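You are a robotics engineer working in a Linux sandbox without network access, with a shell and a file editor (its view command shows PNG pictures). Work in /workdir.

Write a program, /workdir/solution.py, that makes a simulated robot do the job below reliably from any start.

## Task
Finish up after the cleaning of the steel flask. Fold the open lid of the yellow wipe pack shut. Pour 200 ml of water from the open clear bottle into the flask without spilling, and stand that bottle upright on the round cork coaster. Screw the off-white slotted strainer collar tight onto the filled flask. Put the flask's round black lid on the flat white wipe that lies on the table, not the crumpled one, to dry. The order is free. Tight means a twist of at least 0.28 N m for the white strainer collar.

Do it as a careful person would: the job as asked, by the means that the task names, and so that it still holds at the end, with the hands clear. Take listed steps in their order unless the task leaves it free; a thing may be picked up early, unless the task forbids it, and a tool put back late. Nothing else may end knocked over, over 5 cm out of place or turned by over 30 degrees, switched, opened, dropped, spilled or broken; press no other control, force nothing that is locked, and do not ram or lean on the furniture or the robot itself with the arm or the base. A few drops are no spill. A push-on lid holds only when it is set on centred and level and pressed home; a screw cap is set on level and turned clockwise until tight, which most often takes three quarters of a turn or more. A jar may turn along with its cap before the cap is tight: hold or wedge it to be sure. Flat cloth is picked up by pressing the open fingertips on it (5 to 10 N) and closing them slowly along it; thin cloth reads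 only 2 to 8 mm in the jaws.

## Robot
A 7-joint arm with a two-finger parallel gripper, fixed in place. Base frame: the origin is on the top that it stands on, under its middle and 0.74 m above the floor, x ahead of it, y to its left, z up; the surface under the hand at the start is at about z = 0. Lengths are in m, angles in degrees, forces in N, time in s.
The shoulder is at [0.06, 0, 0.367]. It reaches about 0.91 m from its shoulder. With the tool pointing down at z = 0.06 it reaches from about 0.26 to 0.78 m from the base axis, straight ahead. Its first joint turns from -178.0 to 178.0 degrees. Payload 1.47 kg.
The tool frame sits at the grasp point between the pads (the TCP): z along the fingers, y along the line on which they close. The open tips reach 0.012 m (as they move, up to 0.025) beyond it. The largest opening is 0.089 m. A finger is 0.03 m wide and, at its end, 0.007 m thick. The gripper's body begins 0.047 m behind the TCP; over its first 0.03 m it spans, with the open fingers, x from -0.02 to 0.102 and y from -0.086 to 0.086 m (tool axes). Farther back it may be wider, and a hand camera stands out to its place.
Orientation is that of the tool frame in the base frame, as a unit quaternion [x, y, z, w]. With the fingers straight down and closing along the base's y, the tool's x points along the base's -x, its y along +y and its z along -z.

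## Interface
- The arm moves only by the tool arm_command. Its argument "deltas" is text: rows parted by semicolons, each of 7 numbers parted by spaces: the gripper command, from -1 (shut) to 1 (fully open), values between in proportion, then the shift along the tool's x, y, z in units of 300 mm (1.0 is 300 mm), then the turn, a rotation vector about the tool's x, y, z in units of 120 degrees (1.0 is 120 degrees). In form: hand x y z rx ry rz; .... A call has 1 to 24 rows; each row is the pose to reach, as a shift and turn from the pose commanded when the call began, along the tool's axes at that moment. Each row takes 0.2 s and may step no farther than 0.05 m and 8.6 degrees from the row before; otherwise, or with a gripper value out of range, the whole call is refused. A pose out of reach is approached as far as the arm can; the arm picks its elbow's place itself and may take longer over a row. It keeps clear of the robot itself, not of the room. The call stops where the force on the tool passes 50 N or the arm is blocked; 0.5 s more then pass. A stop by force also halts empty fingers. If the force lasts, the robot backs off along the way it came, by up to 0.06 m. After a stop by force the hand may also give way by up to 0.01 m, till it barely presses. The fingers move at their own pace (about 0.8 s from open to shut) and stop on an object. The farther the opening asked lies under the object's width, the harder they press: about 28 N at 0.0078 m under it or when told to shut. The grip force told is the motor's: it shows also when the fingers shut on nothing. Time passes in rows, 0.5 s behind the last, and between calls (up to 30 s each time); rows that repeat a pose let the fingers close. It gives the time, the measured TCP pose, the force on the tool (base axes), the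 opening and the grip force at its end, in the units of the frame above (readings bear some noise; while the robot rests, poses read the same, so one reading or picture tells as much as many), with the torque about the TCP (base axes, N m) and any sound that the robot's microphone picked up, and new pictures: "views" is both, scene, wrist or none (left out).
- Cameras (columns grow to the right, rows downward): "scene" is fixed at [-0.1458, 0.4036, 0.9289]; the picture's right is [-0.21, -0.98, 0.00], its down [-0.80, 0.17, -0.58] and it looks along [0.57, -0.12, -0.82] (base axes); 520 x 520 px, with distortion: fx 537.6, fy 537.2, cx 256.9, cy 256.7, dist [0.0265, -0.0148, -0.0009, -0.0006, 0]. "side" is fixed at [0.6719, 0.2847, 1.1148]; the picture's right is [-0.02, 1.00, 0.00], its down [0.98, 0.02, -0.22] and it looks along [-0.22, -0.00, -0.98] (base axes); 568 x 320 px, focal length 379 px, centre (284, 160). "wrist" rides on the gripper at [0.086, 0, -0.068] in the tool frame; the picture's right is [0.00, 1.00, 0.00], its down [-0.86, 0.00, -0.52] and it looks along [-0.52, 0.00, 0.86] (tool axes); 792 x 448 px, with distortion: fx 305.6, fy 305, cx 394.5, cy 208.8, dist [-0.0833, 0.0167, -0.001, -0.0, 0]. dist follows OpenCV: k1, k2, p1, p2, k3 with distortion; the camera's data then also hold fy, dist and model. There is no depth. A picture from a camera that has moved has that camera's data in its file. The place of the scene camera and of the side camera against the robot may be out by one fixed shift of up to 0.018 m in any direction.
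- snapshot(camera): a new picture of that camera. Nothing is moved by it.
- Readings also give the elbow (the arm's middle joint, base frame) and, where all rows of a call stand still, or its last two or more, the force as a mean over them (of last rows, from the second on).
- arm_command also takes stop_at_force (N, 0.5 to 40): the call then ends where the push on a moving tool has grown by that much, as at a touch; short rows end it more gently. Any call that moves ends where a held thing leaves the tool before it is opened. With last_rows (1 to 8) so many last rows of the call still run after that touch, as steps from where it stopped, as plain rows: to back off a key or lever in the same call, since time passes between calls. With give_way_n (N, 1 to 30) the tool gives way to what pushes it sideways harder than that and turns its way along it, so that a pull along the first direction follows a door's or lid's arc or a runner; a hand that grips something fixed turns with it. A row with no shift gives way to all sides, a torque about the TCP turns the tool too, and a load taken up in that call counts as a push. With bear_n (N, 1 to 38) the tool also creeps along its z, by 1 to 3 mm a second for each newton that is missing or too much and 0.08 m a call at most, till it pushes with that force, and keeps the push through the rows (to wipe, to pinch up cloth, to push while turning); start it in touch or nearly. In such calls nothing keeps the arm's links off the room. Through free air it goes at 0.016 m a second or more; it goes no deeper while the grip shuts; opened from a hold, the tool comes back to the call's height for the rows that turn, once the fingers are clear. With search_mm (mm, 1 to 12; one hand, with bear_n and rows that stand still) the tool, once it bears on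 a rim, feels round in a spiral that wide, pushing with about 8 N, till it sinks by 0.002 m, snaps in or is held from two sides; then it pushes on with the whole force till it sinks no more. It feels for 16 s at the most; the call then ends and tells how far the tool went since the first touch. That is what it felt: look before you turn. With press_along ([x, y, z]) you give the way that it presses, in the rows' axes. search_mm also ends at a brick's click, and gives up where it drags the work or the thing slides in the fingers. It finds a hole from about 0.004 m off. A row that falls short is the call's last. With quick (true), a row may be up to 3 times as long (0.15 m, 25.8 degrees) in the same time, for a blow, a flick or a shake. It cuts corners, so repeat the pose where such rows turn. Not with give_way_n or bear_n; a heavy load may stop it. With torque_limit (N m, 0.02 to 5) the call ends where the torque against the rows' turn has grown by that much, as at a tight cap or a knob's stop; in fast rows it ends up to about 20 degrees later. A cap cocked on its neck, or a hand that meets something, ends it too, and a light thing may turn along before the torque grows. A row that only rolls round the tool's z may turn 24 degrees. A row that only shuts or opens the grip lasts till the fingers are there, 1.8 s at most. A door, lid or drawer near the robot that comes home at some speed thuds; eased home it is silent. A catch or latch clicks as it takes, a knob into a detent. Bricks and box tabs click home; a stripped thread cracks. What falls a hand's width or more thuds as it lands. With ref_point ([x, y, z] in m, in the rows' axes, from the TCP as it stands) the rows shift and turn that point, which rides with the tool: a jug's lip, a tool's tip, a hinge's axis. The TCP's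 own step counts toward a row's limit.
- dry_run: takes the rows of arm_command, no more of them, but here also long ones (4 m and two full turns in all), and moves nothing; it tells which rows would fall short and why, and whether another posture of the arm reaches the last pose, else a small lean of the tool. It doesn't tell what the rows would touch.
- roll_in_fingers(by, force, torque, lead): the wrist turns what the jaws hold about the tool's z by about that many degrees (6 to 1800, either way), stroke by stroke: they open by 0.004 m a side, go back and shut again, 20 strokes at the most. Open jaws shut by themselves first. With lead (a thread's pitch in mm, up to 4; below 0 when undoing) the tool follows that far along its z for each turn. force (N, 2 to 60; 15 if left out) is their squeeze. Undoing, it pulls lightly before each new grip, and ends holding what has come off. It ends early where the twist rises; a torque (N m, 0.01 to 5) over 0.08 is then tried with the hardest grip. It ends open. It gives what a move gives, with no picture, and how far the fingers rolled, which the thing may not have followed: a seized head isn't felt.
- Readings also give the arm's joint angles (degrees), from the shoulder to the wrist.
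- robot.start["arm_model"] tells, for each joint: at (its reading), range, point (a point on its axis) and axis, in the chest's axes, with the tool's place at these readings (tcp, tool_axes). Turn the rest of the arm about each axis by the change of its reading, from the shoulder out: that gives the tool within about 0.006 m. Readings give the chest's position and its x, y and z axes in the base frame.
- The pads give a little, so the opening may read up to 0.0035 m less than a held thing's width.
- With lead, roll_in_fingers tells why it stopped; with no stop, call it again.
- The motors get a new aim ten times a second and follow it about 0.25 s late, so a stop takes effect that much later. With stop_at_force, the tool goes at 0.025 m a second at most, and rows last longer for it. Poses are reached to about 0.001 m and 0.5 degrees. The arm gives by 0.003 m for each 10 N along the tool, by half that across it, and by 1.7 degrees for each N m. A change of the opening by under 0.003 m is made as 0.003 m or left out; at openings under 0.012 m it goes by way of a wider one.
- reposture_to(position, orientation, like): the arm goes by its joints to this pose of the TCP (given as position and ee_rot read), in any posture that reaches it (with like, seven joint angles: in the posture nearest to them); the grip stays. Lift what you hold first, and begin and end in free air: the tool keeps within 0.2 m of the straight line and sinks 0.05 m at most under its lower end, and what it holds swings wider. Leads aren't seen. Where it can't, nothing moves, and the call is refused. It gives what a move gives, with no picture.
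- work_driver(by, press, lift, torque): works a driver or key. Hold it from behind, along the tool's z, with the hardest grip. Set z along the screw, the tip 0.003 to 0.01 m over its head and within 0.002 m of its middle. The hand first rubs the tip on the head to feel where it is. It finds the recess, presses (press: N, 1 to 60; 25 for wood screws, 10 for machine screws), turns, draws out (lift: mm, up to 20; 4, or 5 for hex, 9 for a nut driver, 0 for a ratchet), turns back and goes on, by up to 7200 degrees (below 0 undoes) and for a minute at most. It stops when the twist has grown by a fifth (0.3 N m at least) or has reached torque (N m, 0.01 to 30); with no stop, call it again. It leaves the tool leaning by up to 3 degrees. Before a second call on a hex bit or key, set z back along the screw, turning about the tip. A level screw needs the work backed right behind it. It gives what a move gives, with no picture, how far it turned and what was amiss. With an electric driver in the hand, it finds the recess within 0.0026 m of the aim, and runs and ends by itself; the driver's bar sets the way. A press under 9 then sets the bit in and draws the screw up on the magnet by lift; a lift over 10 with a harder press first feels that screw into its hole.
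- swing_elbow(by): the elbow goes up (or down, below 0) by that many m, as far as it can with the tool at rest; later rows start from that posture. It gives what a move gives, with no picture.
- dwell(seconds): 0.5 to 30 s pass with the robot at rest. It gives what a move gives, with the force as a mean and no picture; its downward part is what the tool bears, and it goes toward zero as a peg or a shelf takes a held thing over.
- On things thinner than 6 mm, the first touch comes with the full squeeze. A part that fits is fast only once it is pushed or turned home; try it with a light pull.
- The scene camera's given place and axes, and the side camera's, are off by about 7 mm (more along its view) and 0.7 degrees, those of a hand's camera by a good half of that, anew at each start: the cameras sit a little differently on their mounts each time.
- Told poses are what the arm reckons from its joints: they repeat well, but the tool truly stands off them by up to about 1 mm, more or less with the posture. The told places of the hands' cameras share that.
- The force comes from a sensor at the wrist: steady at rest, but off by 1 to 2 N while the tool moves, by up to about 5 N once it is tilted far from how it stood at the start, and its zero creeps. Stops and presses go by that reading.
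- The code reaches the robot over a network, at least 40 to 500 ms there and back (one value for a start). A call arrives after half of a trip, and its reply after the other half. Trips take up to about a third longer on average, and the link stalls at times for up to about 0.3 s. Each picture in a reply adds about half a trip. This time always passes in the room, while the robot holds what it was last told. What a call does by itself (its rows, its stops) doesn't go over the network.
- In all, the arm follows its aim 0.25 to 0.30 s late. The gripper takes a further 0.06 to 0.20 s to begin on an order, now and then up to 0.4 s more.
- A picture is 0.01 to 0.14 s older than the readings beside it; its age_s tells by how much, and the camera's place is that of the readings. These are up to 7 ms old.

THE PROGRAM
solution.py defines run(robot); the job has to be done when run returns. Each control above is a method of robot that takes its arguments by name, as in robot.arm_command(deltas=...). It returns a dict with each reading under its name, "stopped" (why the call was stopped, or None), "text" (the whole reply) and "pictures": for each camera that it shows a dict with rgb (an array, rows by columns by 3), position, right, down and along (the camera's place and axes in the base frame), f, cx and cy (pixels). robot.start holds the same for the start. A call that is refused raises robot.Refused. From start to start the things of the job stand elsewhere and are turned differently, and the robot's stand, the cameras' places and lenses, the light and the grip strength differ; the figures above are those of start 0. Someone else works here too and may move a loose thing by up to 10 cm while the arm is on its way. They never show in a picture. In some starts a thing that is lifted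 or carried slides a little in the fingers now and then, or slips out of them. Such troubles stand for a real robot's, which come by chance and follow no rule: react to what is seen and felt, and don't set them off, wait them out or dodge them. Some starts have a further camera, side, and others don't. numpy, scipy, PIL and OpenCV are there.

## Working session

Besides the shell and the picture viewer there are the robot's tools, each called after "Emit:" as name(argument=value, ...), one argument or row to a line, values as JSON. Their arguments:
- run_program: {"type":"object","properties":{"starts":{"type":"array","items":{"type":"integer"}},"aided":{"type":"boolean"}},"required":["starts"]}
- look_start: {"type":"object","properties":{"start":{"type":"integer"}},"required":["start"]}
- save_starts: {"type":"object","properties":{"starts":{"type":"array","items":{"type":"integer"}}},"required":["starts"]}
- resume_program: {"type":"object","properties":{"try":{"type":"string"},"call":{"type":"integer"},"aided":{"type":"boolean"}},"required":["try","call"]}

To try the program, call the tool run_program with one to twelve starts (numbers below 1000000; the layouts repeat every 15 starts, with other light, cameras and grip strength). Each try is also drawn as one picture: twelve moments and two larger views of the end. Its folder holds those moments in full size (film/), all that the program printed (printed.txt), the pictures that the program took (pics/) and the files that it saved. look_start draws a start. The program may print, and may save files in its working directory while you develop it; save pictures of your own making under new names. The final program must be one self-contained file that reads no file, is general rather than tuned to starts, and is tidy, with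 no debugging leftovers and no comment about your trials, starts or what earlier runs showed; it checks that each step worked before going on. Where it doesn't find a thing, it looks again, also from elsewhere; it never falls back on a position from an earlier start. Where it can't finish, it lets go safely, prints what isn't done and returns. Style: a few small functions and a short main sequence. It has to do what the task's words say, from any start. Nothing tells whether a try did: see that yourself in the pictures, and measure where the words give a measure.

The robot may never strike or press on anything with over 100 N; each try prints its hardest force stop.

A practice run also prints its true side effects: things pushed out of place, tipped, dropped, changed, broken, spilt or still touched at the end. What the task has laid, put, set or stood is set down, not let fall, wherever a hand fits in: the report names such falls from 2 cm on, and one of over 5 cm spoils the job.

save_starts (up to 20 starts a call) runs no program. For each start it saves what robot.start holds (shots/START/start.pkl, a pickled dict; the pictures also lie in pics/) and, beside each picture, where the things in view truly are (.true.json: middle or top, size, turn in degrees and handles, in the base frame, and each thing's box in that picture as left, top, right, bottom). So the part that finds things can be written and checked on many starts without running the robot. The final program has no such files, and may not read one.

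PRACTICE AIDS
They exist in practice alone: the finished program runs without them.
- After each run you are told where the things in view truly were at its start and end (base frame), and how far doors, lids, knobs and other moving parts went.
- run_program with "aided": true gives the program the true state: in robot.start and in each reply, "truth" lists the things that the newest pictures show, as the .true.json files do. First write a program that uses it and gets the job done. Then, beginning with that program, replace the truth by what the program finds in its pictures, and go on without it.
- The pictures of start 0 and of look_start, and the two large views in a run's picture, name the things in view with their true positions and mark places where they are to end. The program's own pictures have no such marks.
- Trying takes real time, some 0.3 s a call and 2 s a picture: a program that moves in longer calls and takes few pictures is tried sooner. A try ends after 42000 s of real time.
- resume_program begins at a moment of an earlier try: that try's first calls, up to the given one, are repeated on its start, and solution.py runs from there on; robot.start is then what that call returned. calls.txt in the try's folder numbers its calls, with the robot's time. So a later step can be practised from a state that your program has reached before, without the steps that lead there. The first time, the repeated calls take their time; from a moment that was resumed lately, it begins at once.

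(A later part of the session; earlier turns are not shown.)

Emit:
run_program(
  starts=[159,160,161,162,163,164,165,166,167,168,169,170],
)

```text
start 159: the program ran to its end; ended at 1012 s after 658 calls; force stops 0; side effects: none; picture: runs/039_start159/film.png
truly, at the start (base frame, m): wipe pack lid middle [0.49, -0.56, 0.345], turned to 115.0 degrees (shut 0.0, open 150.0); water bottle middle [0.441, -0.202, 0.36], turned -45.0 degrees; steel flask middle [0.533, -0.261, 0.377], turned -158.0 degrees; coaster middle [0.888, -0.234, 0.273], turned -49.0 degrees; black flask lid middle [0.396, -0.336, 0.283], turned -94.0 degrees; folded wipe middle [0.292, -0.226, 0.271], its own corners [[0.292, -0.135, 0.27], [0.383, -0.272, 0.27], [0.327, -0.298, 0.27], [0.291, -0.142, 0.271]], 63% lying open; battery cover middle [0.388, -0.017, 0.303], turned -30.0 degrees; blue bottle cap middle [0.633, -0.193, 0.429], turned -45.0 degrees
truly, at the end (base frame, m): wipe pack lid middle [0.452, -0.544, 0.32], turned to -0.0 degrees (shut 0.0, open 150.0); water bottle middle [0.889, -0.235, 0.366], turned -18.0 degrees; steel flask middle [0.532, -0.261, 0.377], turned 172.0 degrees; coaster middle [0.888, -0.234, 0.273], turned -49.0 degrees; black flask lid middle [0.296, -0.224, 0.283], turned -179.0 degrees; folded wipe middle [0.291, -0.226, 0.27], its own corners [[0.293, -0.135, 0.27], [0.381, -0.275, 0.27], [0.324, -0.299, 0.27], [0.292, -0.143, 0.271]], 63% lying open; white strainer collar middle [0.532, -0.261, 0.484], turned 10.0 degrees; blue bottle cap middle [0.633, -0.193, 0.429], turned -45.0 degrees; used toothpick middle [0.28, -0.354, 0.271], turned -69.0 degrees; crumpled wipe middle [0.278, -0.432, 0.278], its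 own corners [[0.215, -0.402, 0.275], [0.255, -0.481, 0.28], [0.348, -0.472, 0.279], [0.23, -0.363, 0.273]], 51% lying open; frosted bottle middle [0.633, -0.193, 0.352], turned -45.0 degrees; battery cover middle [0.388, -0.017, 0.303], turned -30.0 degrees; rounded remote control middle [0.429, -0.04, 0.295], turned -30.0 degrees
truly, parts that move: wipe pack lid turns from 0 (shut) to 150 (open) degrees: 115 at the start, -0 to 115 on the way, -0 at the end; flat remote power key slides from 0 (shut) to 1 (open) mm: -0 at the start, -0 to -0 on the way, -0 at the end; flat remote number three key slides from 0 (shut) to 1 (open) mm: -0 at the start, -0 to -0 on the way, -0 at the end; flat remote number six key slides from 0 (shut) to 1 (open) mm: -0 at the start, -0 to -0 on the way, -0 at the end; flat remote number nine key slides from 0 (shut) to 1 (open) mm: -0 at the start, -0 to -0 on the way, -0 at the end; flat remote brighter key slides from 0 (shut) to 1 (open) mm: -0 at the start, -0 to -0 on the way, -0 at the end; flat remote channel up key slides from 0 (shut) to 1 (open) mm: -0 at the start, -0 to -0 on the way, -0 at the end; flat remote channel down key slides from 0 (shut) to 1 (open) mm: -0 at the start, -0 to -0 on the way, -0 at the end
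The flask got 205 ml and its collar 0.32 N m.

start 160: the program ran to its end; ended at 1199 s after 653 calls; force stops 0; side effects: none; picture: runs/039_start160/film.png
truly, at the start (base frame, m): wipe pack lid middle [0.693, 0.1, 0.345], turned to 115.0 degrees (shut 0.0, open 150.0); water bottle middle [0.404, 0.319, 0.36], turned 0.0 degrees; steel flask middle [0.506, 0.341, 0.377], turned 168.0 degrees; coaster middle [0.73, 0.444, 0.273], turned 147.0 degrees; black flask lid middle [0.48, 0.15, 0.283], turned 0.0 degrees; folded wipe middle [0.316, 0.196, 0.271], its own corners [[0.252, 0.261, 0.27], [0.414, 0.228, 0.27], [0.392, 0.17, 0.27], [0.256, 0.255, 0.271]], 63% lying open; battery cover middle [0.236, 0.413, 0.303], turned 15.0 degrees; flat remote channel up key middle [0.199, 0.381, 0.284], slid to -0.0 (shut 0.0, open 0.001); flat remote channel down key middle [0.187, 0.379, 0.284], slid to -0.0 (shut 0.0, open 0.001); flat remote mute key middle [0.197, 0.395, 0.284], slid to -0.0 (shut 0.0, open 0.001); flat remote back key middle [0.185, 0.394, 0.284], slid to -0.0 (shut 0.0, open 0.001); flat remote brighter key middle [0.273, 0.391, 0.284], slid to -0.0 (shut 0.0, open 0.001); flat remote number nine key middle [0.285, 0.393, 0.284], slid to -0.0 (shut 0.0, open 0.001); flat remote volume up key middle [0.195, 0.41, 0.284], slid to -0.0 (shut 0.0, open 0.001); flat remote volume down key middle [0.183, 0.408, 0.284], slid to -0.0 (shut 0.0, open 0.001); rounded remote control middle [0.282, 0.425, 0.295], turned 15.0 degrees
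truly, at the end (base frame, m): wipe pack lid middle [0.655, 0.085, 0.32], turned to -0.0 degrees (shut 0.0, open 150.0); water bottle middle [0.728, 0.443, 0.366], turned 85.0 degrees; steel flask middle [0.507, 0.342, 0.377], turned 150.0 degrees; coaster middle [0.73, 0.444, 0.273], turned 147.0 degrees; black flask lid middle [0.317, 0.201, 0.283], turned -9.0 degrees; folded wipe middle [0.317, 0.196, 0.27], its own corners [[0.253, 0.261, 0.27], [0.414, 0.228, 0.27], [0.393, 0.17, 0.27], [0.257, 0.255, 0.271]], 63% lying open; white strainer collar middle [0.507, 0.342, 0.484], turned 107.0 degrees; used toothpick middle [0.398, 0.097, 0.271], turned -24.0 degrees; crumpled wipe middle [0.452, 0.041, 0.278], its own corners [[0.386, 0.018, 0.275], [0.471, -0.01, 0.28], [0.53, 0.063, 0.279], [0.369, 0.056, 0.273]], 51% lying open; blue bottle cap middle [0.534, 0.461, 0.429], turned 0.0 degrees; fresh wipe middle [0.653, 0.084, 0.294], its own corners [[0.599, 0.138, 0.293], [0.652, 0.008, 0.293], [0.687, 0.022, 0.294], [0.634, 0.152, 0.294]], 43% lying open; wet wipe pack middle [0.656, 0.085, 0.296], turned -68.0 degrees
truly, parts that move: wipe pack lid turns from 0 (shut) to 150 (open) degrees: 115 at the start, -0 to 115 on the way, -0 at the end; flat remote channel up key slides from 0 (shut) to 1 (open) mm: -0 at the start, -0 to -0 on the way, -0 at the end; flat remote channel down key slides from 0 (shut) to 1 (open) mm: -0 at the start, -0 to -0 on the way, -0 at the end; flat remote mute key slides from 0 (shut) to 1 (open) mm: -0 at the start, -0 to -0 on the way, -0 at the end; flat remote back key slides from 0 (shut) to 1 (open) mm: -0 at the start, -0 to -0 on the way, -0 at the end; flat remote brighter key slides from 0 (shut) to 1 (open)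 mm: -0 at the start, -0 to -0 on the way, -0 at the end; flat remote number nine key slides from 0 (shut) to 1 (open) mm: -0 at the start, -0 to -0 on the way, -0 at the end; flat remote volume up key slides from 0 (shut) to 1 (open) mm: -0 at the start, -0 to -0 on the way, -0 at the end
The flask got 194 ml and its collar 0.36 N m.

start 161: the program ran to its end; ended at 1095 s after 650 calls; force stops 0; side effects: none; picture: runs/039_start161/film.png
truly, at the start (base frame, m): wipe pack lid middle [0.571, 0.419, 0.075], turned to 115.0 degrees (shut 0.0, open 150.0); water bottle middle [0.504, -0.012, 0.09], turned 137.0 degrees; steel flask middle [0.556, 0.165, 0.107], turned -161.0 degrees; coaster middle [0.145, 0.342, 0.003], turned -129.0 degrees; black flask lid middle [0.67, 0.235, 0.013], turned -75.0 degrees; folded wipe middle [0.769, 0.085, 0.001], its own corners [[0.769, -0.006, 0.0], [0.677, 0.131, 0.0], [0.734, 0.157, 0.0], [0.77, 0.001, 0.001]], 63% lying open; blue bottle cap middle [0.428, 0.052, 0.159], turned 135.0 degrees; frosted bottle middle [0.428, 0.052, 0.082], turned 135.0 degrees
truly, at the end (base frame, m): wipe pack lid middle [0.606, 0.403, 0.05], turned to -0.0 degrees (shut 0.0, open 150.0); water bottle middle [0.145, 0.339, 0.096], turned -167.0 degrees; steel flask middle [0.554, 0.166, 0.107], turned -164.0 degrees; coaster middle [0.145, 0.342, 0.003], turned -129.0 degrees; black flask lid middle [0.764, 0.081, 0.013], turned -45.0 degrees; folded wipe middle [0.769, 0.085, 0.0], its own corners [[0.767, -0.006, 0.0], [0.678, 0.133, 0.0], [0.734, 0.158, 0.0], [0.768, 0.001, 0.001]], 63% lying open; blue bottle cap middle [0.428, 0.052, 0.159], turned 135.0 degrees; white strainer collar middle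 [0.554, 0.166, 0.214], turned -75.0 degrees; frosted bottle middle [0.428, 0.052, 0.082], turned 135.0 degrees; white bottle cap middle [0.41, -0.085, 0.009], turned 135.0 degrees; new toothpick middle [0.294, -0.107, 0.002], turned 155.0 degrees; new toothpick middle [0.291, -0.111, 0.002], turned 156.0 degrees; new toothpick middle [0.291, -0.117, 0.002], turned 155.0 degrees; new toothpick middle [0.287, -0.121, 0.002], turned 154.0 degrees; toothpick tray middle [0.286, -0.124, 0.005], turned 155.0 degrees; new toothpick middle [0.284, -0.126, 0.002], turned 156.0 degrees
truly, parts that move: wipe pack lid turns from 0 (shut) to 150 (open) degrees: 115 at the start, -0 to 115 on the way, -0 at the end; flat remote power key slides from 0 (shut) to 1 (open) mm: -0 at the start, -0 to -0 on the way, -0 at the end; flat remote number three key slides from 0 (shut) to 1 (open) mm: -0 at the start, -0 to -0 on the way, -0 at the end; flat remote number six key slides from 0 (shut) to 1 (open) mm: -0 at the start, -0 to -0 on the way, -0 at the end; flat remote number nine key slides from 0 (shut) to 1 (open) mm: -0 at the start, -0 to -0 on the way, -0 at the end; flat remote brighter key slides from 0 (shut) to 1 (open) mm: -0 at the start, -0 to -0 on the way, -0 at the end; flat remote number two key slides from 0 (shut) to 1 (open) mm: -0 at the start, -0 to -0 on the way, -0 at the end
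The flask got 200 ml and its collar 0.37 N m.

start 162: the program ran to its end; ended at 1081 s after 654 calls; force stops 0; side effects: none; picture: runs/039_start162/film.png
truly, at the start (base frame, m): wipe pack lid middle [0.571, 0.49, 0.075], turned to 115.0 degrees (shut 0.0, open 150.0); water bottle middle [0.62, 0.131, 0.09], turned 135.0 degrees; steel flask middle [0.499, 0.175, 0.107], turned 142.0 degrees; coaster middle [0.211, 0.368, 0.003], turned -28.0 degrees; black flask lid middle [0.686, 0.304, 0.013], turned 135.0 degrees; folded wipe middle [0.769, 0.155, 0.001], its own corners [[0.769, 0.065, 0.0], [0.677, 0.202, 0.0], [0.734, 0.228, 0.0], [0.77, 0.072, 0.001]], 63% lying open
truly, at the end (base frame, m): wipe pack lid middle [0.608, 0.474, 0.05], turned to -0.0 degrees (shut 0.0, open 150.0); water bottle middle [0.211, 0.368, 0.096], turned -163.0 degrees; steel flask middle [0.496, 0.179, 0.107], turned 137.0 degrees; coaster middle [0.211, 0.368, 0.003], turned -28.0 degrees; black flask lid middle [0.762, 0.153, 0.013], turned -167.0 degrees; folded wipe middle [0.768, 0.155, 0.0], its own corners [[0.766, 0.064, 0.0], [0.677, 0.203, 0.0], [0.734, 0.228, 0.0], [0.767, 0.071, 0.001]], 63% lying open; white strainer collar middle [0.496, 0.179, 0.214], turned -57.0 degrees; blue bottle cap middle [0.428, 0.123, 0.159], turned 135.0 degrees; frosted bottle middle [0.428, 0.123, 0.082], turned 135.0 degrees; white bottle cap middle [0.41, -0.014, 0.009], turned 135.0 degrees; new toothpick middle [0.294, -0.036, 0.002], turned 155.0 degrees; new toothpick middle [0.291, -0.041, 0.002], turned 156.0 degrees; new toothpick middle [0.291, -0.046, 0.002], turned 155.0 degrees; new toothpick middle [0.287, -0.051, 0.002],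 turned 154.0 degrees; toothpick tray middle [0.286, -0.053, 0.005], turned 155.0 degrees; new toothpick middle [0.284, -0.055, 0.002], turned 156.0 degrees
truly, parts that move: wipe pack lid turns from 0 (shut) to 150 (open) degrees: 115 at the start, -0 to 115 on the way, -0 at the end; flat remote brighter key slides from 0 (shut) to 1 (open) mm: -0 at the start, -0 to -0 on the way, -0 at the end; flat remote number six key slides from 0 (shut) to 1 (open) mm: -0 at the start, -0 to -0 on the way, -0 at the end; flat remote number nine key slides from 0 (shut) to 1 (open) mm: -0 at the start, -0 to -0 on the way, -0 at the end; flat remote power key slides from 0 (shut) to 1 (open) mm: -0 at the start, -0 to -0 on the way, -0 at the end; flat remote number three key slides from 0 (shut) to 1 (open) mm: -0 at the start, -0 to -0 on the way, -0 at the end
The flask got 205 ml and its collar 0.34 N m.

start 163: the program ran to its end; ended at 1092 s after 678 calls; force stops 0; side effects: none; picture: runs/039_start163/film.png
truly, at the start (base frame, m): wipe pack lid middle [0.535, 0.454, 0.075], turned to 115.0 degrees (shut 0.0, open 150.0); water bottle middle [0.468, 0.143, 0.09], turned 111.0 degrees; steel flask middle [0.557, 0.204, 0.107], turned -129.0 degrees; coaster middle [0.033, 0.301, 0.003], turned -112.0 degrees; black flask lid middle [0.644, 0.274, 0.013], turned 140.0 degrees; folded wipe middle [0.734, 0.12, 0.001], its own corners [[0.734, 0.029, 0.0], [0.642, 0.166, 0.0], [0.698, 0.192, 0.0], [0.735, 0.036, 0.001]], 63% lying open
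truly, at the end (base frame, m): wipe pack lid middle [0.573, 0.439, 0.05], turned to -0.0 degrees (shut 0.0, open 150.0); water bottle middle [0.035, 0.3, 0.096], turned -175.0 degrees; steel flask middle [0.553, 0.205, 0.107], turned -139.0 degrees; coaster middle [0.033, 0.301, 0.003], turned -112.0 degrees; black flask lid middle [0.729, 0.118, 0.013], turned -16.0 degrees; folded wipe middle [0.735, 0.12, 0.0], its own corners [[0.734, 0.029, 0.0], [0.643, 0.167, 0.0], [0.699, 0.193, 0.0], [0.735, 0.037, 0.001]], 63% lying open; blue bottle cap middle [0.392, 0.087, 0.159], turned 135.0 degrees; white strainer collar middle [0.553, 0.205, 0.214], turned -62.0 degrees; frosted bottle middle [0.392, 0.087, 0.082], turned 135.0 degrees; white bottle cap middle [0.375, -0.05, 0.009], turned 135.0 degrees; new toothpick middle [0.259, -0.072, 0.002], turned 155.0 degrees; new toothpick middle [0.256, -0.076, 0.002], turned 156.0 degrees; new toothpick middle [0.255, -0.082, 0.002], turned 155.0 degrees; new toothpick middle [0.252, -0.086, 0.002], turned 154.0 degrees; toothpick tray middle [0.251, -0.088, 0.005], turned 155.0 degrees; new toothpick middle [0.249, -0.09, 0.002], turned 156.0 degrees
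truly, parts that move: wipe pack lid turns from 0 (shut) to 150 (open) degrees: 115 at the start, -0 to 115 on the way, -0 at the end; flat remote power key slides from 0 (shut) to 1 (open) mm: -0 at the start, -0 to -0 on the way, -0 at the end; flat remote number three key slides from 0 (shut) to 1 (open) mm: -0 at the start, -0 to -0 on the way, -0 at the end; flat remote number six key slides from 0 (shut) to 1 (open) mm: -0 at the start, -0 to -0 on the way, -0 at the end; flat remote number nine key slides from 0 (shut) to 1 (open) mm: -0 at the start, -0 to -0 on the way, -0 at the end; flat remote brighter key slides from 0 (shut) to 1 (open) mm: -0 at the start, -0 to -0 on the way, -0 at the end; flat remote channel up key slides from 0 (shut) to 1 (open) mm: -0 at the start, -0 to -0 on the way, -0 at the end; flat remote mute key slides from 0 (shut) to 1 (open) mm: -0 at the start, -0 to -0 on the way, -0 at the end
The flask got 206 ml and its collar 0.35 N m.

start 164: the program ran to its end; ended at 1220 s after 648 calls; force stops 0; side effects: none; picture: runs/039_start164/film.png
truly, at the start (base frame, m): wipe pack lid middle [0.606, 0.454, 0.075], turned to 115.0 degrees (shut 0.0, open 150.0); water bottle middle [0.686, 0.075, 0.09], turned -45.0 degrees; steel flask middle [0.597, 0.165, 0.107], turned 104.0 degrees; coaster middle [0.159, 0.368, 0.003], turned 16.0 degrees; black flask lid middle [0.721, 0.246, 0.013], turned 44.0 degrees; folded wipe middle [0.805, 0.12, 0.001], its own corners [[0.804, 0.029, 0.0], [0.713, 0.166, 0.0], [0.769, 0.192, 0.0], [0.805, 0.036, 0.001]], 63% lying open; blue bottle cap middle [0.463, 0.087, 0.159], turned 135.0 degrees
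truly, at the end (base frame, m): wipe pack lid middle [0.643, 0.438, 0.05], turned to -0.0 degrees (shut 0.0, open 150.0); water bottle middle [0.16, 0.368, 0.096], turned 31.0 degrees; steel flask middle [0.592, 0.154, 0.107], turned 92.0 degrees; coaster middle [0.159, 0.368, 0.003], turned 16.0 degrees; black flask lid middle [0.802, 0.118, 0.013], turned 120.0 degrees; folded wipe middle [0.803, 0.12, 0.0], its own corners [[0.804, 0.029, 0.0], [0.711, 0.166, 0.0], [0.767, 0.192, 0.0], [0.805, 0.037, 0.001]], 63% lying open; blue bottle cap middle [0.463, 0.087, 0.159], turned 135.0 degrees; white strainer collar middle [0.592, 0.154, 0.214], turned -65.0 degrees; frosted bottle middle [0.463, 0.087, 0.082], turned 135.0 degrees; white bottle cap middle [0.445, -0.05, 0.009], turned 135.0 degrees; new toothpick middle [0.33, -0.072, 0.002], turned 155.0 degrees; new toothpick middle [0.327, -0.076, 0.002], turned 156.0 degrees; new toothpick middle [0.326, -0.082, 0.002], turned 155.0 degrees; new toothpick middle [0.323, -0.086, 0.002], turned 154.0 degrees; toothpick tray middle [0.322, -0.088, 0.005], turned 155.0 degrees; new toothpick middle [0.32, -0.09, 0.002], turned 156.0 degrees
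truly, parts that move: wipe pack lid turns from 0 (shut) to 150 (open) degrees: 115 at the start, -0 to 115 on the way, -0 at the end; flat remote power key slides from 0 (shut) to 1 (open) mm: -0 at the start, -0 to -0 on the way, -0 at the end; flat remote number three key slides from 0 (shut) to 1 (open) mm: -0 at the start, -0 to -0 on the way, -0 at the end; flat remote number six key slides from 0 (shut) to 1 (open) mm: -0 at the start, -0 to -0 on the way, -0 at the end; flat remote number nine key slides from 0 (shut) to 1 (open) mm: -0 at the start, -0 to -0 on the way, -0 at the end; flat remote brighter key slides from 0 (shut) to 1 (open) mm: -0 at the start, -0 to -0 on the way, -0 at the end; flat remote channel up key slides from 0 (shut) to 1 (open) mm: -0 at the start, -0 to -0 on the way, -0 at the end; flat remote mute key slides from 0 (shut) to 1 (open) mm: -0 at the start, -0 to -0 on the way, -0 at the end
The flask got 199 ml and its collar 0.37 N m.

start 165: the program ran to its end; ended at 1097 s after 637 calls; force stops 1, the hardest at 50 N; side effects: none; picture: runs/039_start165/film.png
truly, at the start (base frame, m): wipe pack lid middle [0.571, 0.49, 0.075], turned to 115.0 degrees (shut 0.0, open 150.0); water bottle middle [0.62, 0.131, 0.09], turned 135.0 degrees; steel flask middle [0.519, 0.188, 0.107], turned -4.0 degrees; coaster middle [0.198, 0.331, 0.003], turned 127.0 degrees; black flask lid middle [0.686, 0.304, 0.013], turned 135.0 degrees; folded wipe middle [0.769, 0.155, 0.001], its own corners [[0.769, 0.065, 0.0], [0.677, 0.202, 0.0], [0.734, 0.228, 0.0], [0.77, 0.072, 0.001]], 63% lying open; blue bottle cap middle [0.428, 0.123, 0.159], turned 135.0 degrees
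truly, at the end (base frame, m): wipe pack lid middle [0.607, 0.473, 0.05], turned to -0.0 degrees (shut 0.0, open 150.0); water bottle middle [0.2, 0.33, 0.096], turned 145.0 degrees; steel flask middle [0.518, 0.188, 0.107], turned -6.0 degrees; coaster middle [0.198, 0.331, 0.003], turned 127.0 degrees; black flask lid middle [0.763, 0.153, 0.013], turned 101.0 degrees; folded wipe middle [0.767, 0.156, 0.0], its own corners [[0.768, 0.065, 0.0], [0.675, 0.201, 0.0], [0.731, 0.227, 0.0], [0.769, 0.072, 0.001]], 63% lying open; blue bottle cap middle [0.428, 0.123, 0.159], turned 135.0 degrees; white strainer collar middle [0.518, 0.188, 0.214], turned -66.0 degrees; frosted bottle middle [0.428, 0.123, 0.082], turned 135.0 degrees; white bottle cap middle [0.41, -0.014, 0.009], turned 135.0 degrees; new toothpick middle [0.294, -0.036, 0.002], turned 155.0 degrees; new toothpick middle [0.291, -0.041, 0.002], turned 156.0 degrees; new toothpick middle [0.291, -0.046, 0.002], turned 155.0 degrees; new toothpick middle [0.287, -0.051, 0.002], turned 154.0 degrees; toothpick tray middle [0.286, -0.053, 0.005], turned 155.0 degrees; new toothpick middle [0.284, -0.055, 0.002], turned 156.0 degrees
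truly, parts that move: wipe pack lid turns from 0 (shut) to 150 (open) degrees: 115 at the start, -0 to 115 on the way, -0 at the end; flat remote power key slides from 0 (shut) to 1 (open) mm: -0 at the start, -0 to -0 on the way, -0 at the end; flat remote number three key slides from 0 (shut) to 1 (open) mm: -0 at the start, -0 to -0 on the way, -0 at the end; flat remote number six key slides from 0 (shut) to 1 (open) mm: -0 at the start, -0 to -0 on the way, -0 at the end; flat remote number nine key slides from 0 (shut) to 1 (open) mm: -0 at the start, -0 to -0 on the way, -0 at the end; flat remote brighter key slides from 0 (shut) to 1 (open) mm: -0 at the start, -0 to -0 on the way, -0 at the end
The flask got 208 ml and its collar 0.40 N m.

start 166: the program ran to its end; ended at 1042 s after 671 calls; force stops 0; side effects: none; picture: runs/039_start166/film.png
truly, at the start (base frame, m): wipe pack lid middle [0.693, 0.1, 0.345], turned to 115.0 degrees (shut 0.0, open 150.0); water bottle middle [0.353, 0.308, 0.36], turned 17.0 degrees; steel flask middle [0.504, 0.287, 0.377], turned 118.0 degrees; coaster middle [0.656, 0.474, 0.273], turned 71.0 degrees; black flask lid middle [0.465, 0.18, 0.283], turned -158.0 degrees; folded wipe middle [0.316, 0.196, 0.271], its own corners [[0.252, 0.261, 0.27], [0.414, 0.228, 0.27], [0.392, 0.17, 0.27], [0.256, 0.255, 0.271]], 63% lying open; battery cover middle [0.236, 0.413, 0.303], turned 15.0 degrees; flat remote channel down key middle [0.187, 0.379, 0.284], slid to -0.0 (shut 0.0, open 0.001); flat remote volume down key middle [0.183, 0.408, 0.284], slid to -0.0 (shut 0.0, open 0.001); flat remote control middle [0.24, 0.401, 0.277], turned 8.0 degrees; rounded remote control middle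 [0.282, 0.425, 0.295], turned 15.0 degrees
truly, at the end (base frame, m): wipe pack lid middle [0.655, 0.085, 0.32], turned to -0.0 degrees (shut 0.0, open 150.0); water bottle middle [0.658, 0.472, 0.366], turned 146.0 degrees; steel flask middle [0.503, 0.285, 0.377], turned 112.0 degrees; coaster middle [0.656, 0.474, 0.273], turned 71.0 degrees; black flask lid middle [0.317, 0.201, 0.283], turned 180.0 degrees; folded wipe middle [0.316, 0.196, 0.27], its own corners [[0.252, 0.261, 0.27], [0.414, 0.228, 0.27], [0.392, 0.17, 0.27], [0.256, 0.255, 0.271]], 63% lying open; white strainer collar middle [0.503, 0.285, 0.484], turned 81.0 degrees; used toothpick middle [0.398, 0.097, 0.271], turned -24.0 degrees; crumpled wipe middle [0.452, 0.041, 0.278], its own corners [[0.386, 0.018, 0.275], [0.471, -0.01, 0.28], [0.53, 0.063, 0.279], [0.369, 0.056, 0.273]], 51% lying open; blue bottle cap middle [0.534, 0.461, 0.429], turned 0.0 degrees; fresh wipe middle [0.652, 0.084, 0.294], its own corners [[0.599, 0.138, 0.293], [0.651, 0.008, 0.293], [0.687, 0.022, 0.294], [0.634, 0.152, 0.294]], 43% lying open; wet wipe pack middle [0.656, 0.085, 0.296], turned -68.0 degrees
truly, parts that move: wipe pack lid turns from 0 (shut) to 150 (open) degrees: 115 at the start, -0 to 115 on the way, -0 at the end; flat remote channel down key slides from 0 (shut) to 1 (open) mm: -0 at the start, -0 to -0 on the way, -0 at the end; flat remote volume down key slides from 0 (shut) to 1 (open) mm: -0 at the start, -0 to -0 on the way, -0 at the end; flat remote brighter key slides from 0 (shut) to 1 (open) mm: -0 at the start, -0 to -0 on the way, -0 at the end; flat remote number nine key slides from 0 (shut) to 1 (open) mm: -0 at the start, -0 to -0 on the way, -0 at the end; flat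 remote number six key slides from 0 (shut) to 1 (open) mm: -0 at the start, -0 to -0 on the way, -0 at the end; flat remote number three key slides from 0 (shut) to 1 (open) mm: -0 at the start, -0 to -0 on the way, -0 at the end; flat remote channel up key slides from 0 (shut) to 1 (open) mm: -0 at the start, -0 to -0 on the way, -0 at the end
The flask got 195 ml and its collar 0.35 N m.

start 167: the program ran to its end; ended at 1347 s after 794 calls; force stops 0; side effects: none; picture: runs/039_start167/film.png
truly, at the start (base frame, m): wipe pack lid middle [0.561, -0.419, 0.345], turned to 115.0 degrees (shut 0.0, open 150.0); water bottle middle [0.537, -0.075, 0.36], turned 134.0 degrees; steel flask middle [0.598, -0.142, 0.377], turned -136.0 degrees; coaster middle [0.94, -0.048, 0.273], turned 169.0 degrees; black flask lid middle [0.458, -0.211, 0.283], turned -110.0 degrees; folded wipe middle [0.362, -0.085, 0.271], its own corners [[0.362, 0.006, 0.27], [0.454, -0.131, 0.27], [0.398, -0.157, 0.27], [0.361, -0.001, 0.271]], 63% lying open; used toothpick middle [0.351, -0.212, 0.271], turned -69.0 degrees
truly, at the end (base frame, m): wipe pack lid middle [0.523, -0.403, 0.32], turned to -0.0 degrees (shut 0.0, open 150.0); water bottle middle [0.938, -0.048, 0.366], turned 162.0 degrees; steel flask middle [0.597, -0.143, 0.377], turned -140.0 degrees; coaster middle [0.94, -0.048, 0.273], turned 169.0 degrees; black flask lid middle [0.368, -0.082, 0.283], turned -85.0 degrees; folded wipe middle [0.362, -0.085, 0.27], its own corners [[0.366, 0.005, 0.27], [0.452, -0.135, 0.27], [0.395, -0.159, 0.27], [0.364, -0.002, 0.271]], 63% lying open; white strainer collar middle [0.597, -0.143, 0.484], turned 109.0 degrees; blue bottle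 cap middle [0.704, -0.052, 0.429], turned -45.0 degrees; used toothpick middle [0.351, -0.212, 0.271], turned -69.0 degrees; crumpled wipe middle [0.349, -0.291, 0.278], its own corners [[0.286, -0.26, 0.275], [0.326, -0.34, 0.28], [0.419, -0.33, 0.279], [0.301, -0.221, 0.273]], 51% lying open; fresh wipe middle [0.521, -0.402, 0.294], its own corners [[0.521, -0.326, 0.293], [0.466, -0.455, 0.293], [0.501, -0.47, 0.294], [0.556, -0.341, 0.294]], 42% lying open
truly, parts that move: wipe pack lid turns from 0 (shut) to 150 (open) degrees: 115 at the start, -0 to 115 on the way, -0 at the end; flat remote channel down key slides from 0 (shut) to 1 (open) mm: -0 at the start, -0 to -0 on the way, -0 at the end; flat remote number three key slides from 0 (shut) to 1 (open) mm: -0 at the start, -0 to -0 on the way, -0 at the end; flat remote power key slides from 0 (shut) to 1 (open) mm: -0 at the start, -0 to -0 on the way, -0 at the end; flat remote number six key slides from 0 (shut) to 1 (open) mm: -0 at the start, -0 to -0 on the way, -0 at the end; flat remote number nine key slides from 0 (shut) to 1 (open) mm: -0 at the start, -0 to -0 on the way, -0 at the end; flat remote brighter key slides from 0 (shut) to 1 (open) mm: -0 at the start, -0 to -0 on the way, -0 at the end; flat remote channel up key slides from 0 (shut) to 1 (open) mm: -0 at the start, -0 to -0 on the way, -0 at the end
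Trouble (pour 200 ml into the flask): the arm fell short of its goal
The flask got 207 ml and its collar 0.35 N m.

start 168: the program ran to its end; ended at 1204 s after 670 calls; force stops 0; side effects: none; picture: runs/039_start168/film.png
truly, at the start (base frame, m): wipe pack lid middle [0.571, 0.49, 0.075], turned to 115.0 degrees (shut 0.0, open 150.0); water bottle middle [0.62, 0.131, 0.09], turned 135.0 degrees; steel flask middle [0.602, 0.243, 0.107], turned -31.0 degrees; coaster middle [0.217, 0.469, 0.003], turned -40.0 degrees; black flask lid middle [0.692, 0.319, 0.013], turned 15.0 degrees; folded wipe middle [0.769, 0.155, 0.001], its own corners [[0.769, 0.065, 0.0], [0.677, 0.202, 0.0], [0.734, 0.228, 0.0], [0.77, 0.072, 0.001]], 63% lying open; blue bottle cap middle [0.428, 0.123, 0.159], turned 135.0 degrees
truly, at the end (base frame, m): wipe pack lid middle [0.608, 0.473, 0.05], turned to -0.0 degrees (shut 0.0, open 150.0); water bottle middle [0.212, 0.471, 0.096], turned -120.0 degrees; steel flask middle [0.603, 0.243, 0.107], turned -33.0 degrees; coaster middle [0.217, 0.469, 0.003], turned -40.0 degrees; black flask lid middle [0.762, 0.152, 0.013], turned 144.0 degrees; folded wipe middle [0.77, 0.155, 0.0], its own corners [[0.769, 0.064, 0.0], [0.679, 0.202, 0.0], [0.735, 0.228, 0.0], [0.77, 0.072, 0.001]], 63% lying open; blue bottle cap middle [0.428, 0.123, 0.159], turned 135.0 degrees; white strainer collar middle [0.603, 0.243, 0.214], turned -46.0 degrees; frosted bottle middle [0.428, 0.123, 0.082], turned 135.0 degrees; white bottle cap middle [0.41, -0.014, 0.009], turned 135.0 degrees; new toothpick middle [0.294, -0.036, 0.002], turned 155.0 degrees; new toothpick middle [0.291, -0.041, 0.002], turned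 156.0 degrees
truly, parts that move: wipe pack lid turns from 0 (shut) to 150 (open) degrees: 115 at the start, -0 to 115 on the way, -0 at the end; flat remote number three key slides from 0 (shut) to 1 (open) mm: -0 at the start, -0 to -0 on the way, -0 at the end; flat remote power key slides from 0 (shut) to 1 (open) mm: -0 at the start, -0 to -0 on the way, -0 at the end; flat remote brighter key slides from 0 (shut) to 1 (open) mm: -0 at the start, -0 to -0 on the way, -0 at the end; flat remote number nine key slides from 0 (shut) to 1 (open) mm: -0 at the start, -0 to -0 on the way, -0 at the end; flat remote number six key slides from 0 (shut) to 1 (open) mm: -0 at the start, -0 to -0 on the way, -0 at the end; flat remote number two key slides from 0 (shut) to 1 (open) mm: -0 at the start, -0 to -0 on the way, -0 at the end
The flask got 201 ml and its collar 0.37 N m.

start 169: the program ran to its end; ended at 1029 s after 655 calls; force stops 1, the hardest at 50 N; side effects: none; picture: runs/039_start169/film.png
truly, at the start (base frame, m): wipe pack lid middle [0.535, 0.454, 0.075], turned to 115.0 degrees (shut 0.0, open 150.0); water bottle middle [0.526, 0.081, 0.09], turned -140.0 degrees; steel flask middle [0.505, 0.184, 0.107], turned -40.0 degrees; coaster middle [0.087, 0.414, 0.003], turned 46.0 degrees; black flask lid middle [0.591, 0.236, 0.013], turned -152.0 degrees; folded wipe middle [0.734, 0.12, 0.001], its own corners [[0.734, 0.029, 0.0], [0.642, 0.166, 0.0], [0.698, 0.192, 0.0], [0.735, 0.037, 0.001]], 63% lying open; blue bottle cap middle [0.392, 0.087, 0.159], turned 135.0 degrees
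truly, at the end (base frame, m): wipe pack lid middle [0.573, 0.438, 0.05], turned to -0.0 degrees (shut 0.0, open 150.0); water bottle middle [0.085, 0.414, 0.096], turned -69.0 degrees; steel flask middle [0.504, 0.182, 0.107], turned -44.0 degrees; coaster middle [0.087, 0.414, 0.003], turned 46.0 degrees; black flask lid middle [0.725, 0.12, 0.013], turned -97.0 degrees; folded wipe middle [0.734, 0.12, 0.0], its own corners [[0.731, 0.029, 0.0], [0.644, 0.17, 0.0], [0.702, 0.194, 0.0], [0.732, 0.037, 0.001]], 63% lying open; blue bottle cap middle [0.392, 0.087, 0.159], turned 135.0 degrees; white strainer collar middle [0.504, 0.182, 0.214], turned -41.0 degrees; frosted bottle middle [0.392, 0.087, 0.082], turned 135.0 degrees; white bottle cap middle [0.375, -0.049, 0.009], turned 135.0 degrees; new toothpick middle [0.259, -0.072, 0.002], turned 155.0 degrees; new toothpick middle [0.256, -0.076, 0.002], turned 156.0 degrees; new toothpick middle [0.255, -0.082, 0.002], turned 155.0 degrees
truly, parts that move: wipe pack lid turns from 0 (shut) to 150 (open) degrees: 115 at the start, -0 to 115 on the way, -0 at the end; flat remote power key slides from 0 (shut) to 1 (open) mm: -0 at the start, -0 to -0 on the way, -0 at the end; flat remote number three key slides from 0 (shut) to 1 (open) mm: -0 at the start, -0 to -0 on the way, -0 at the end; flat remote number nine key slides from 0 (shut) to 1 (open) mm: -0 at the start, -0 to -0 on the way, -0 at the end; flat remote brighter key slides from 0 (shut) to 1 (open) mm: -0 at the start, -0 to -0 on the way, -0 at the end; flat remote number six key slides from 0 (shut) to 1 (open) mm: -0 at the start, -0 to -0 on the way, -0 at the end; flat remote number two key slides from 0 (shut) to 1 (open) mm: -0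 at the start, -0 to -0 on the way, -0 at the end
The flask got 210 ml and its collar 0.38 N m.

start 170: the program ran to its end; ended at 1116 s after 682 calls; force stops 0; side effects: none; picture: runs/039_start170/film.png
truly, at the start (base frame, m): wipe pack lid middle [0.571, 0.49, 0.075], turned to 115.0 degrees (shut 0.0, open 150.0); water bottle middle [0.572, 0.136, 0.09], turned 40.0 degrees; steel flask middle [0.581, 0.252, 0.107], turned -127.0 degrees; coaster middle [0.044, 0.287, 0.003], turned 39.0 degrees; black flask lid middle [0.686, 0.304, 0.013], turned 135.0 degrees; folded wipe middle [0.769, 0.155, 0.001], its own corners [[0.769, 0.065, 0.0], [0.677, 0.202, 0.0], [0.734, 0.228, 0.0], [0.77, 0.072, 0.001]], 63% lying open; blue bottle cap middle [0.428, 0.123, 0.159], turned 135.0 degrees; frosted bottle middle [0.428, 0.123, 0.082], turned 135.0 degrees
truly, at the end (base frame, m): wipe pack lid middle [0.608, 0.473, 0.05], turned to -0.0 degrees (shut 0.0, open 150.0); water bottle middle [0.044, 0.288, 0.096], turned 123.0 degrees; steel flask middle [0.577, 0.239, 0.107], turned -132.0 degrees; coaster middle [0.044, 0.287, 0.003], turned 39.0 degrees; black flask lid middle [0.764, 0.155, 0.013], turned 70.0 degrees; folded wipe middle [0.769, 0.155, 0.0], its own corners [[0.77, 0.064, 0.0], [0.677, 0.2, 0.0], [0.733, 0.227, 0.0], [0.771, 0.071, 0.001]], 63% lying open; blue bottle cap middle [0.428, 0.123, 0.159], turned 135.0 degrees; white strainer collar middle [0.577, 0.239, 0.214], turned -85.0 degrees; frosted bottle middle [0.428, 0.123, 0.082], turned 135.0 degrees; white bottle cap middle [0.41, -0.014, 0.009], turned 135.0 degrees; new toothpick middle [0.294, -0.036, 0.002], turned 155.0 degrees;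 new toothpick middle [0.291, -0.041, 0.002], turned 156.0 degrees; new toothpick middle [0.291, -0.046, 0.002], turned 155.0 degrees; new toothpick middle [0.287, -0.051, 0.002], turned 154.0 degrees; toothpick tray middle [0.286, -0.053, 0.005], turned 155.0 degrees; new toothpick middle [0.284, -0.055, 0.002], turned 156.0 degrees
truly, parts that move: wipe pack lid turns from 0 (shut) to 150 (open) degrees: 115 at the start, -0 to 115 on the way, -0 at the end; flat remote power key slides from 0 (shut) to 1 (open) mm: -0 at the start, -0 to -0 on the way, -0 at the end; flat remote number nine key slides from 0 (shut) to 1 (open) mm: -0 at the start, -0 to -0 on the way, -0 at the end; flat remote brighter key slides from 0 (shut) to 1 (open) mm: -0 at the start, -0 to -0 on the way, -0 at the end; flat remote number three key slides from 0 (shut) to 1 (open) mm: -0 at the start, -0 to -0 on the way, -0 at the end; flat remote number six key slides from 0 (shut) to 1 (open) mm: -0 at the start, -0 to -0 on the way, -0 at the end; flat remote number two key slides from 0 (shut) to 1 (open) mm: -0 at the start, -0 to -0 on the way, -0 at the end; flat remote number five key slides from 0 (shut) to 1 (open) mm: -0 at the start, -0 to -0 on the way, -0 at the end
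The flask got 202 ml and its collar 0.36 N m.
```

```bash
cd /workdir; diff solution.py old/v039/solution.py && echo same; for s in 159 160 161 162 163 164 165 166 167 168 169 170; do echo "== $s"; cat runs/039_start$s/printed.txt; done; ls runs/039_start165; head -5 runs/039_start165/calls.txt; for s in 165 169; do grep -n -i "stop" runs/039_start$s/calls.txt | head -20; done
```

```text
same
== 159
The flask got 205 ml and its collar 0.32 N m.
== 160
The flask got 194 ml and its collar 0.36 N m.
== 161
The flask got 200 ml and its collar 0.37 N m.
== 162
The flask got 205 ml and its collar 0.34 N m.
== 163
The flask got 206 ml and its collar 0.35 N m.
== 164
The flask got 199 ml and its collar 0.37 N m.
== 165
The flask got 208 ml and its collar 0.40 N m.
== 166
The flask got 195 ml and its collar 0.35 N m.
== 167
Trouble (pour 200 ml into the flask): the arm fell short of its goal
The flask got 207 ml and its collar 0.35 N m.
== 168
The flask got 201 ml and its collar 0.37 N m.
== 169
The flask got 210 ml and its collar 0.38 N m.
== 170
The flask got 202 ml and its collar 0.36 N m.
calls.txt
film
film.png
pics
printed.txt
solution.py
1 1.1 s swing_elbow
2 3.3 s reposture_to
3 5.3 s reposture_to
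4 6.5 s arm_command
5 7.8 s dwell
```

View /workdir/runs/039_start167/film.png

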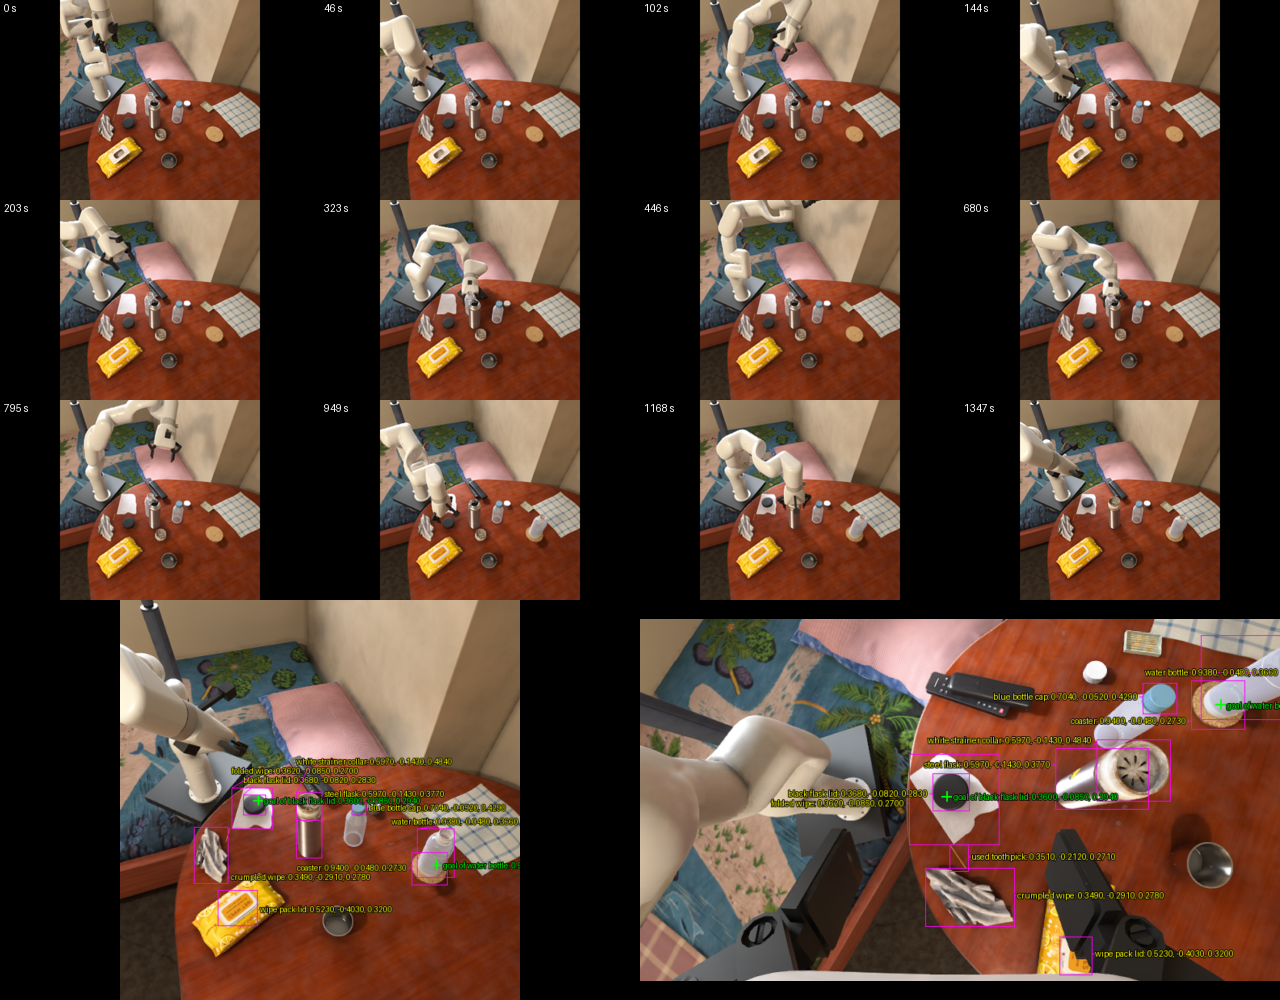

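View /workdir/runs/039_start165/film.png

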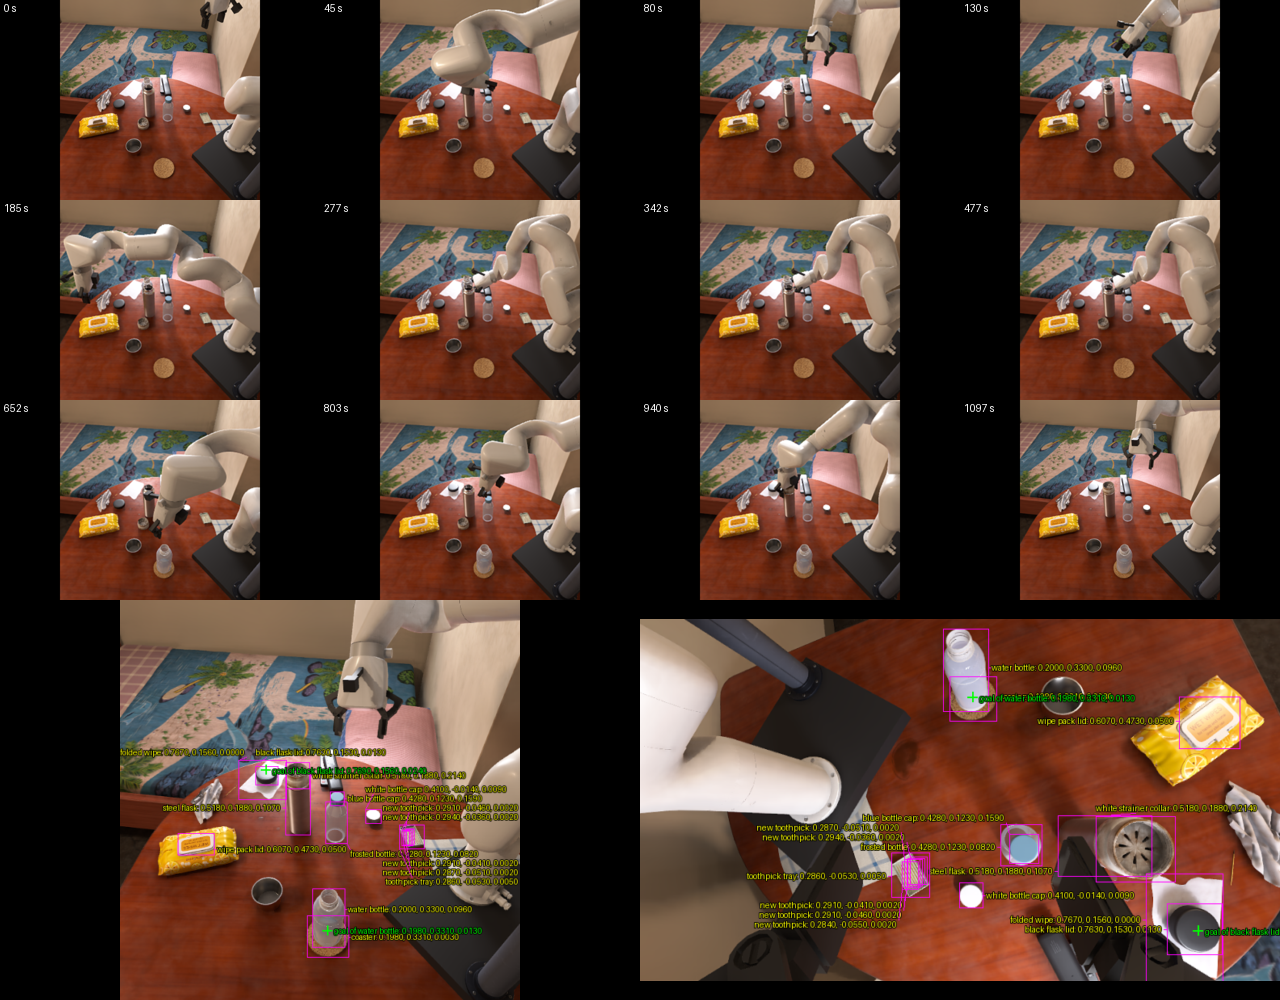

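```bash
cd /workdir && mkdir -p v && python3 - <<'E'
from PIL import Image, ImageDraw
import glob
ss=[159,160,161,162,163,164,166,168,169,170]
W=400
m=Image.new('RGB',(W*4,W*3))
for i,s in enumerate(ss):
    fs=sorted(glob.glob(f'runs/039_start{s}/film/*'))
    if i==0: print(fs)
    f=[x for x in fs if x.endswith(('.png','.jpg')) and 'end' not in x][-1]
    im=Image.open(f).convert('RGB').resize((W,W))
    ImageDraw.Draw(im).text((5,5),f'{s} {f.split("/")[-1]}',fill=(255,255,0))
    m.paste(im,((i%4)*W,(i//4)*W))
m.save('v/end039.png')
E
for s in 165 169; do awk '{print $4}' runs/039_start$s/calls.txt | sort | uniq -c; done; grep -n "stopped" solution.py; python3 lint.py; grep -n -i -E "trial|start [0-9]|run [0-9]|debug|truth|open\(|pickle|imwrite|\.save\(" solution.py
```

```text
['runs/039_start159/film/00_0s.png', 'runs/039_start159/film/01_39s.png', 'runs/039_start159/film/02_75s.png', 'runs/039_start159/film/03_121s.png', 'runs/039_start159/film/04_174s.png', 'runs/039_start159/film/05_247s.png', 'runs/039_start159/film/06_340s.png', 'runs/039_start159/film/07_468s.png', 'runs/039_start159/film/08_646s.png', 'runs/039_start159/film/09_771s.png', 'runs/039_start159/film/10_901s.png', 'runs/039_start159/film/11_1012s.png']
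    324 arm_command
    131 dwell
    114 reposture_to
     67 snapshot
      1 swing_elbow
    335 arm_command
    131 dwell
    121 reposture_to
     67 snapshot
      1 swing_elbow
380:        """Run one row for each pose; tells whether nothing stopped them."""
386:        return not self.reply["stopped"]
411:                raise Trouble(self.reply["stopped"] or "the arm fell short of its goal")
1134:        if arm.reply["stopped"] and (arm.pose[2, 3] < pose[2, 3] + 0.005 or arm.pose[2, 3] > before - 0.001):
unused top run
unused def run
```

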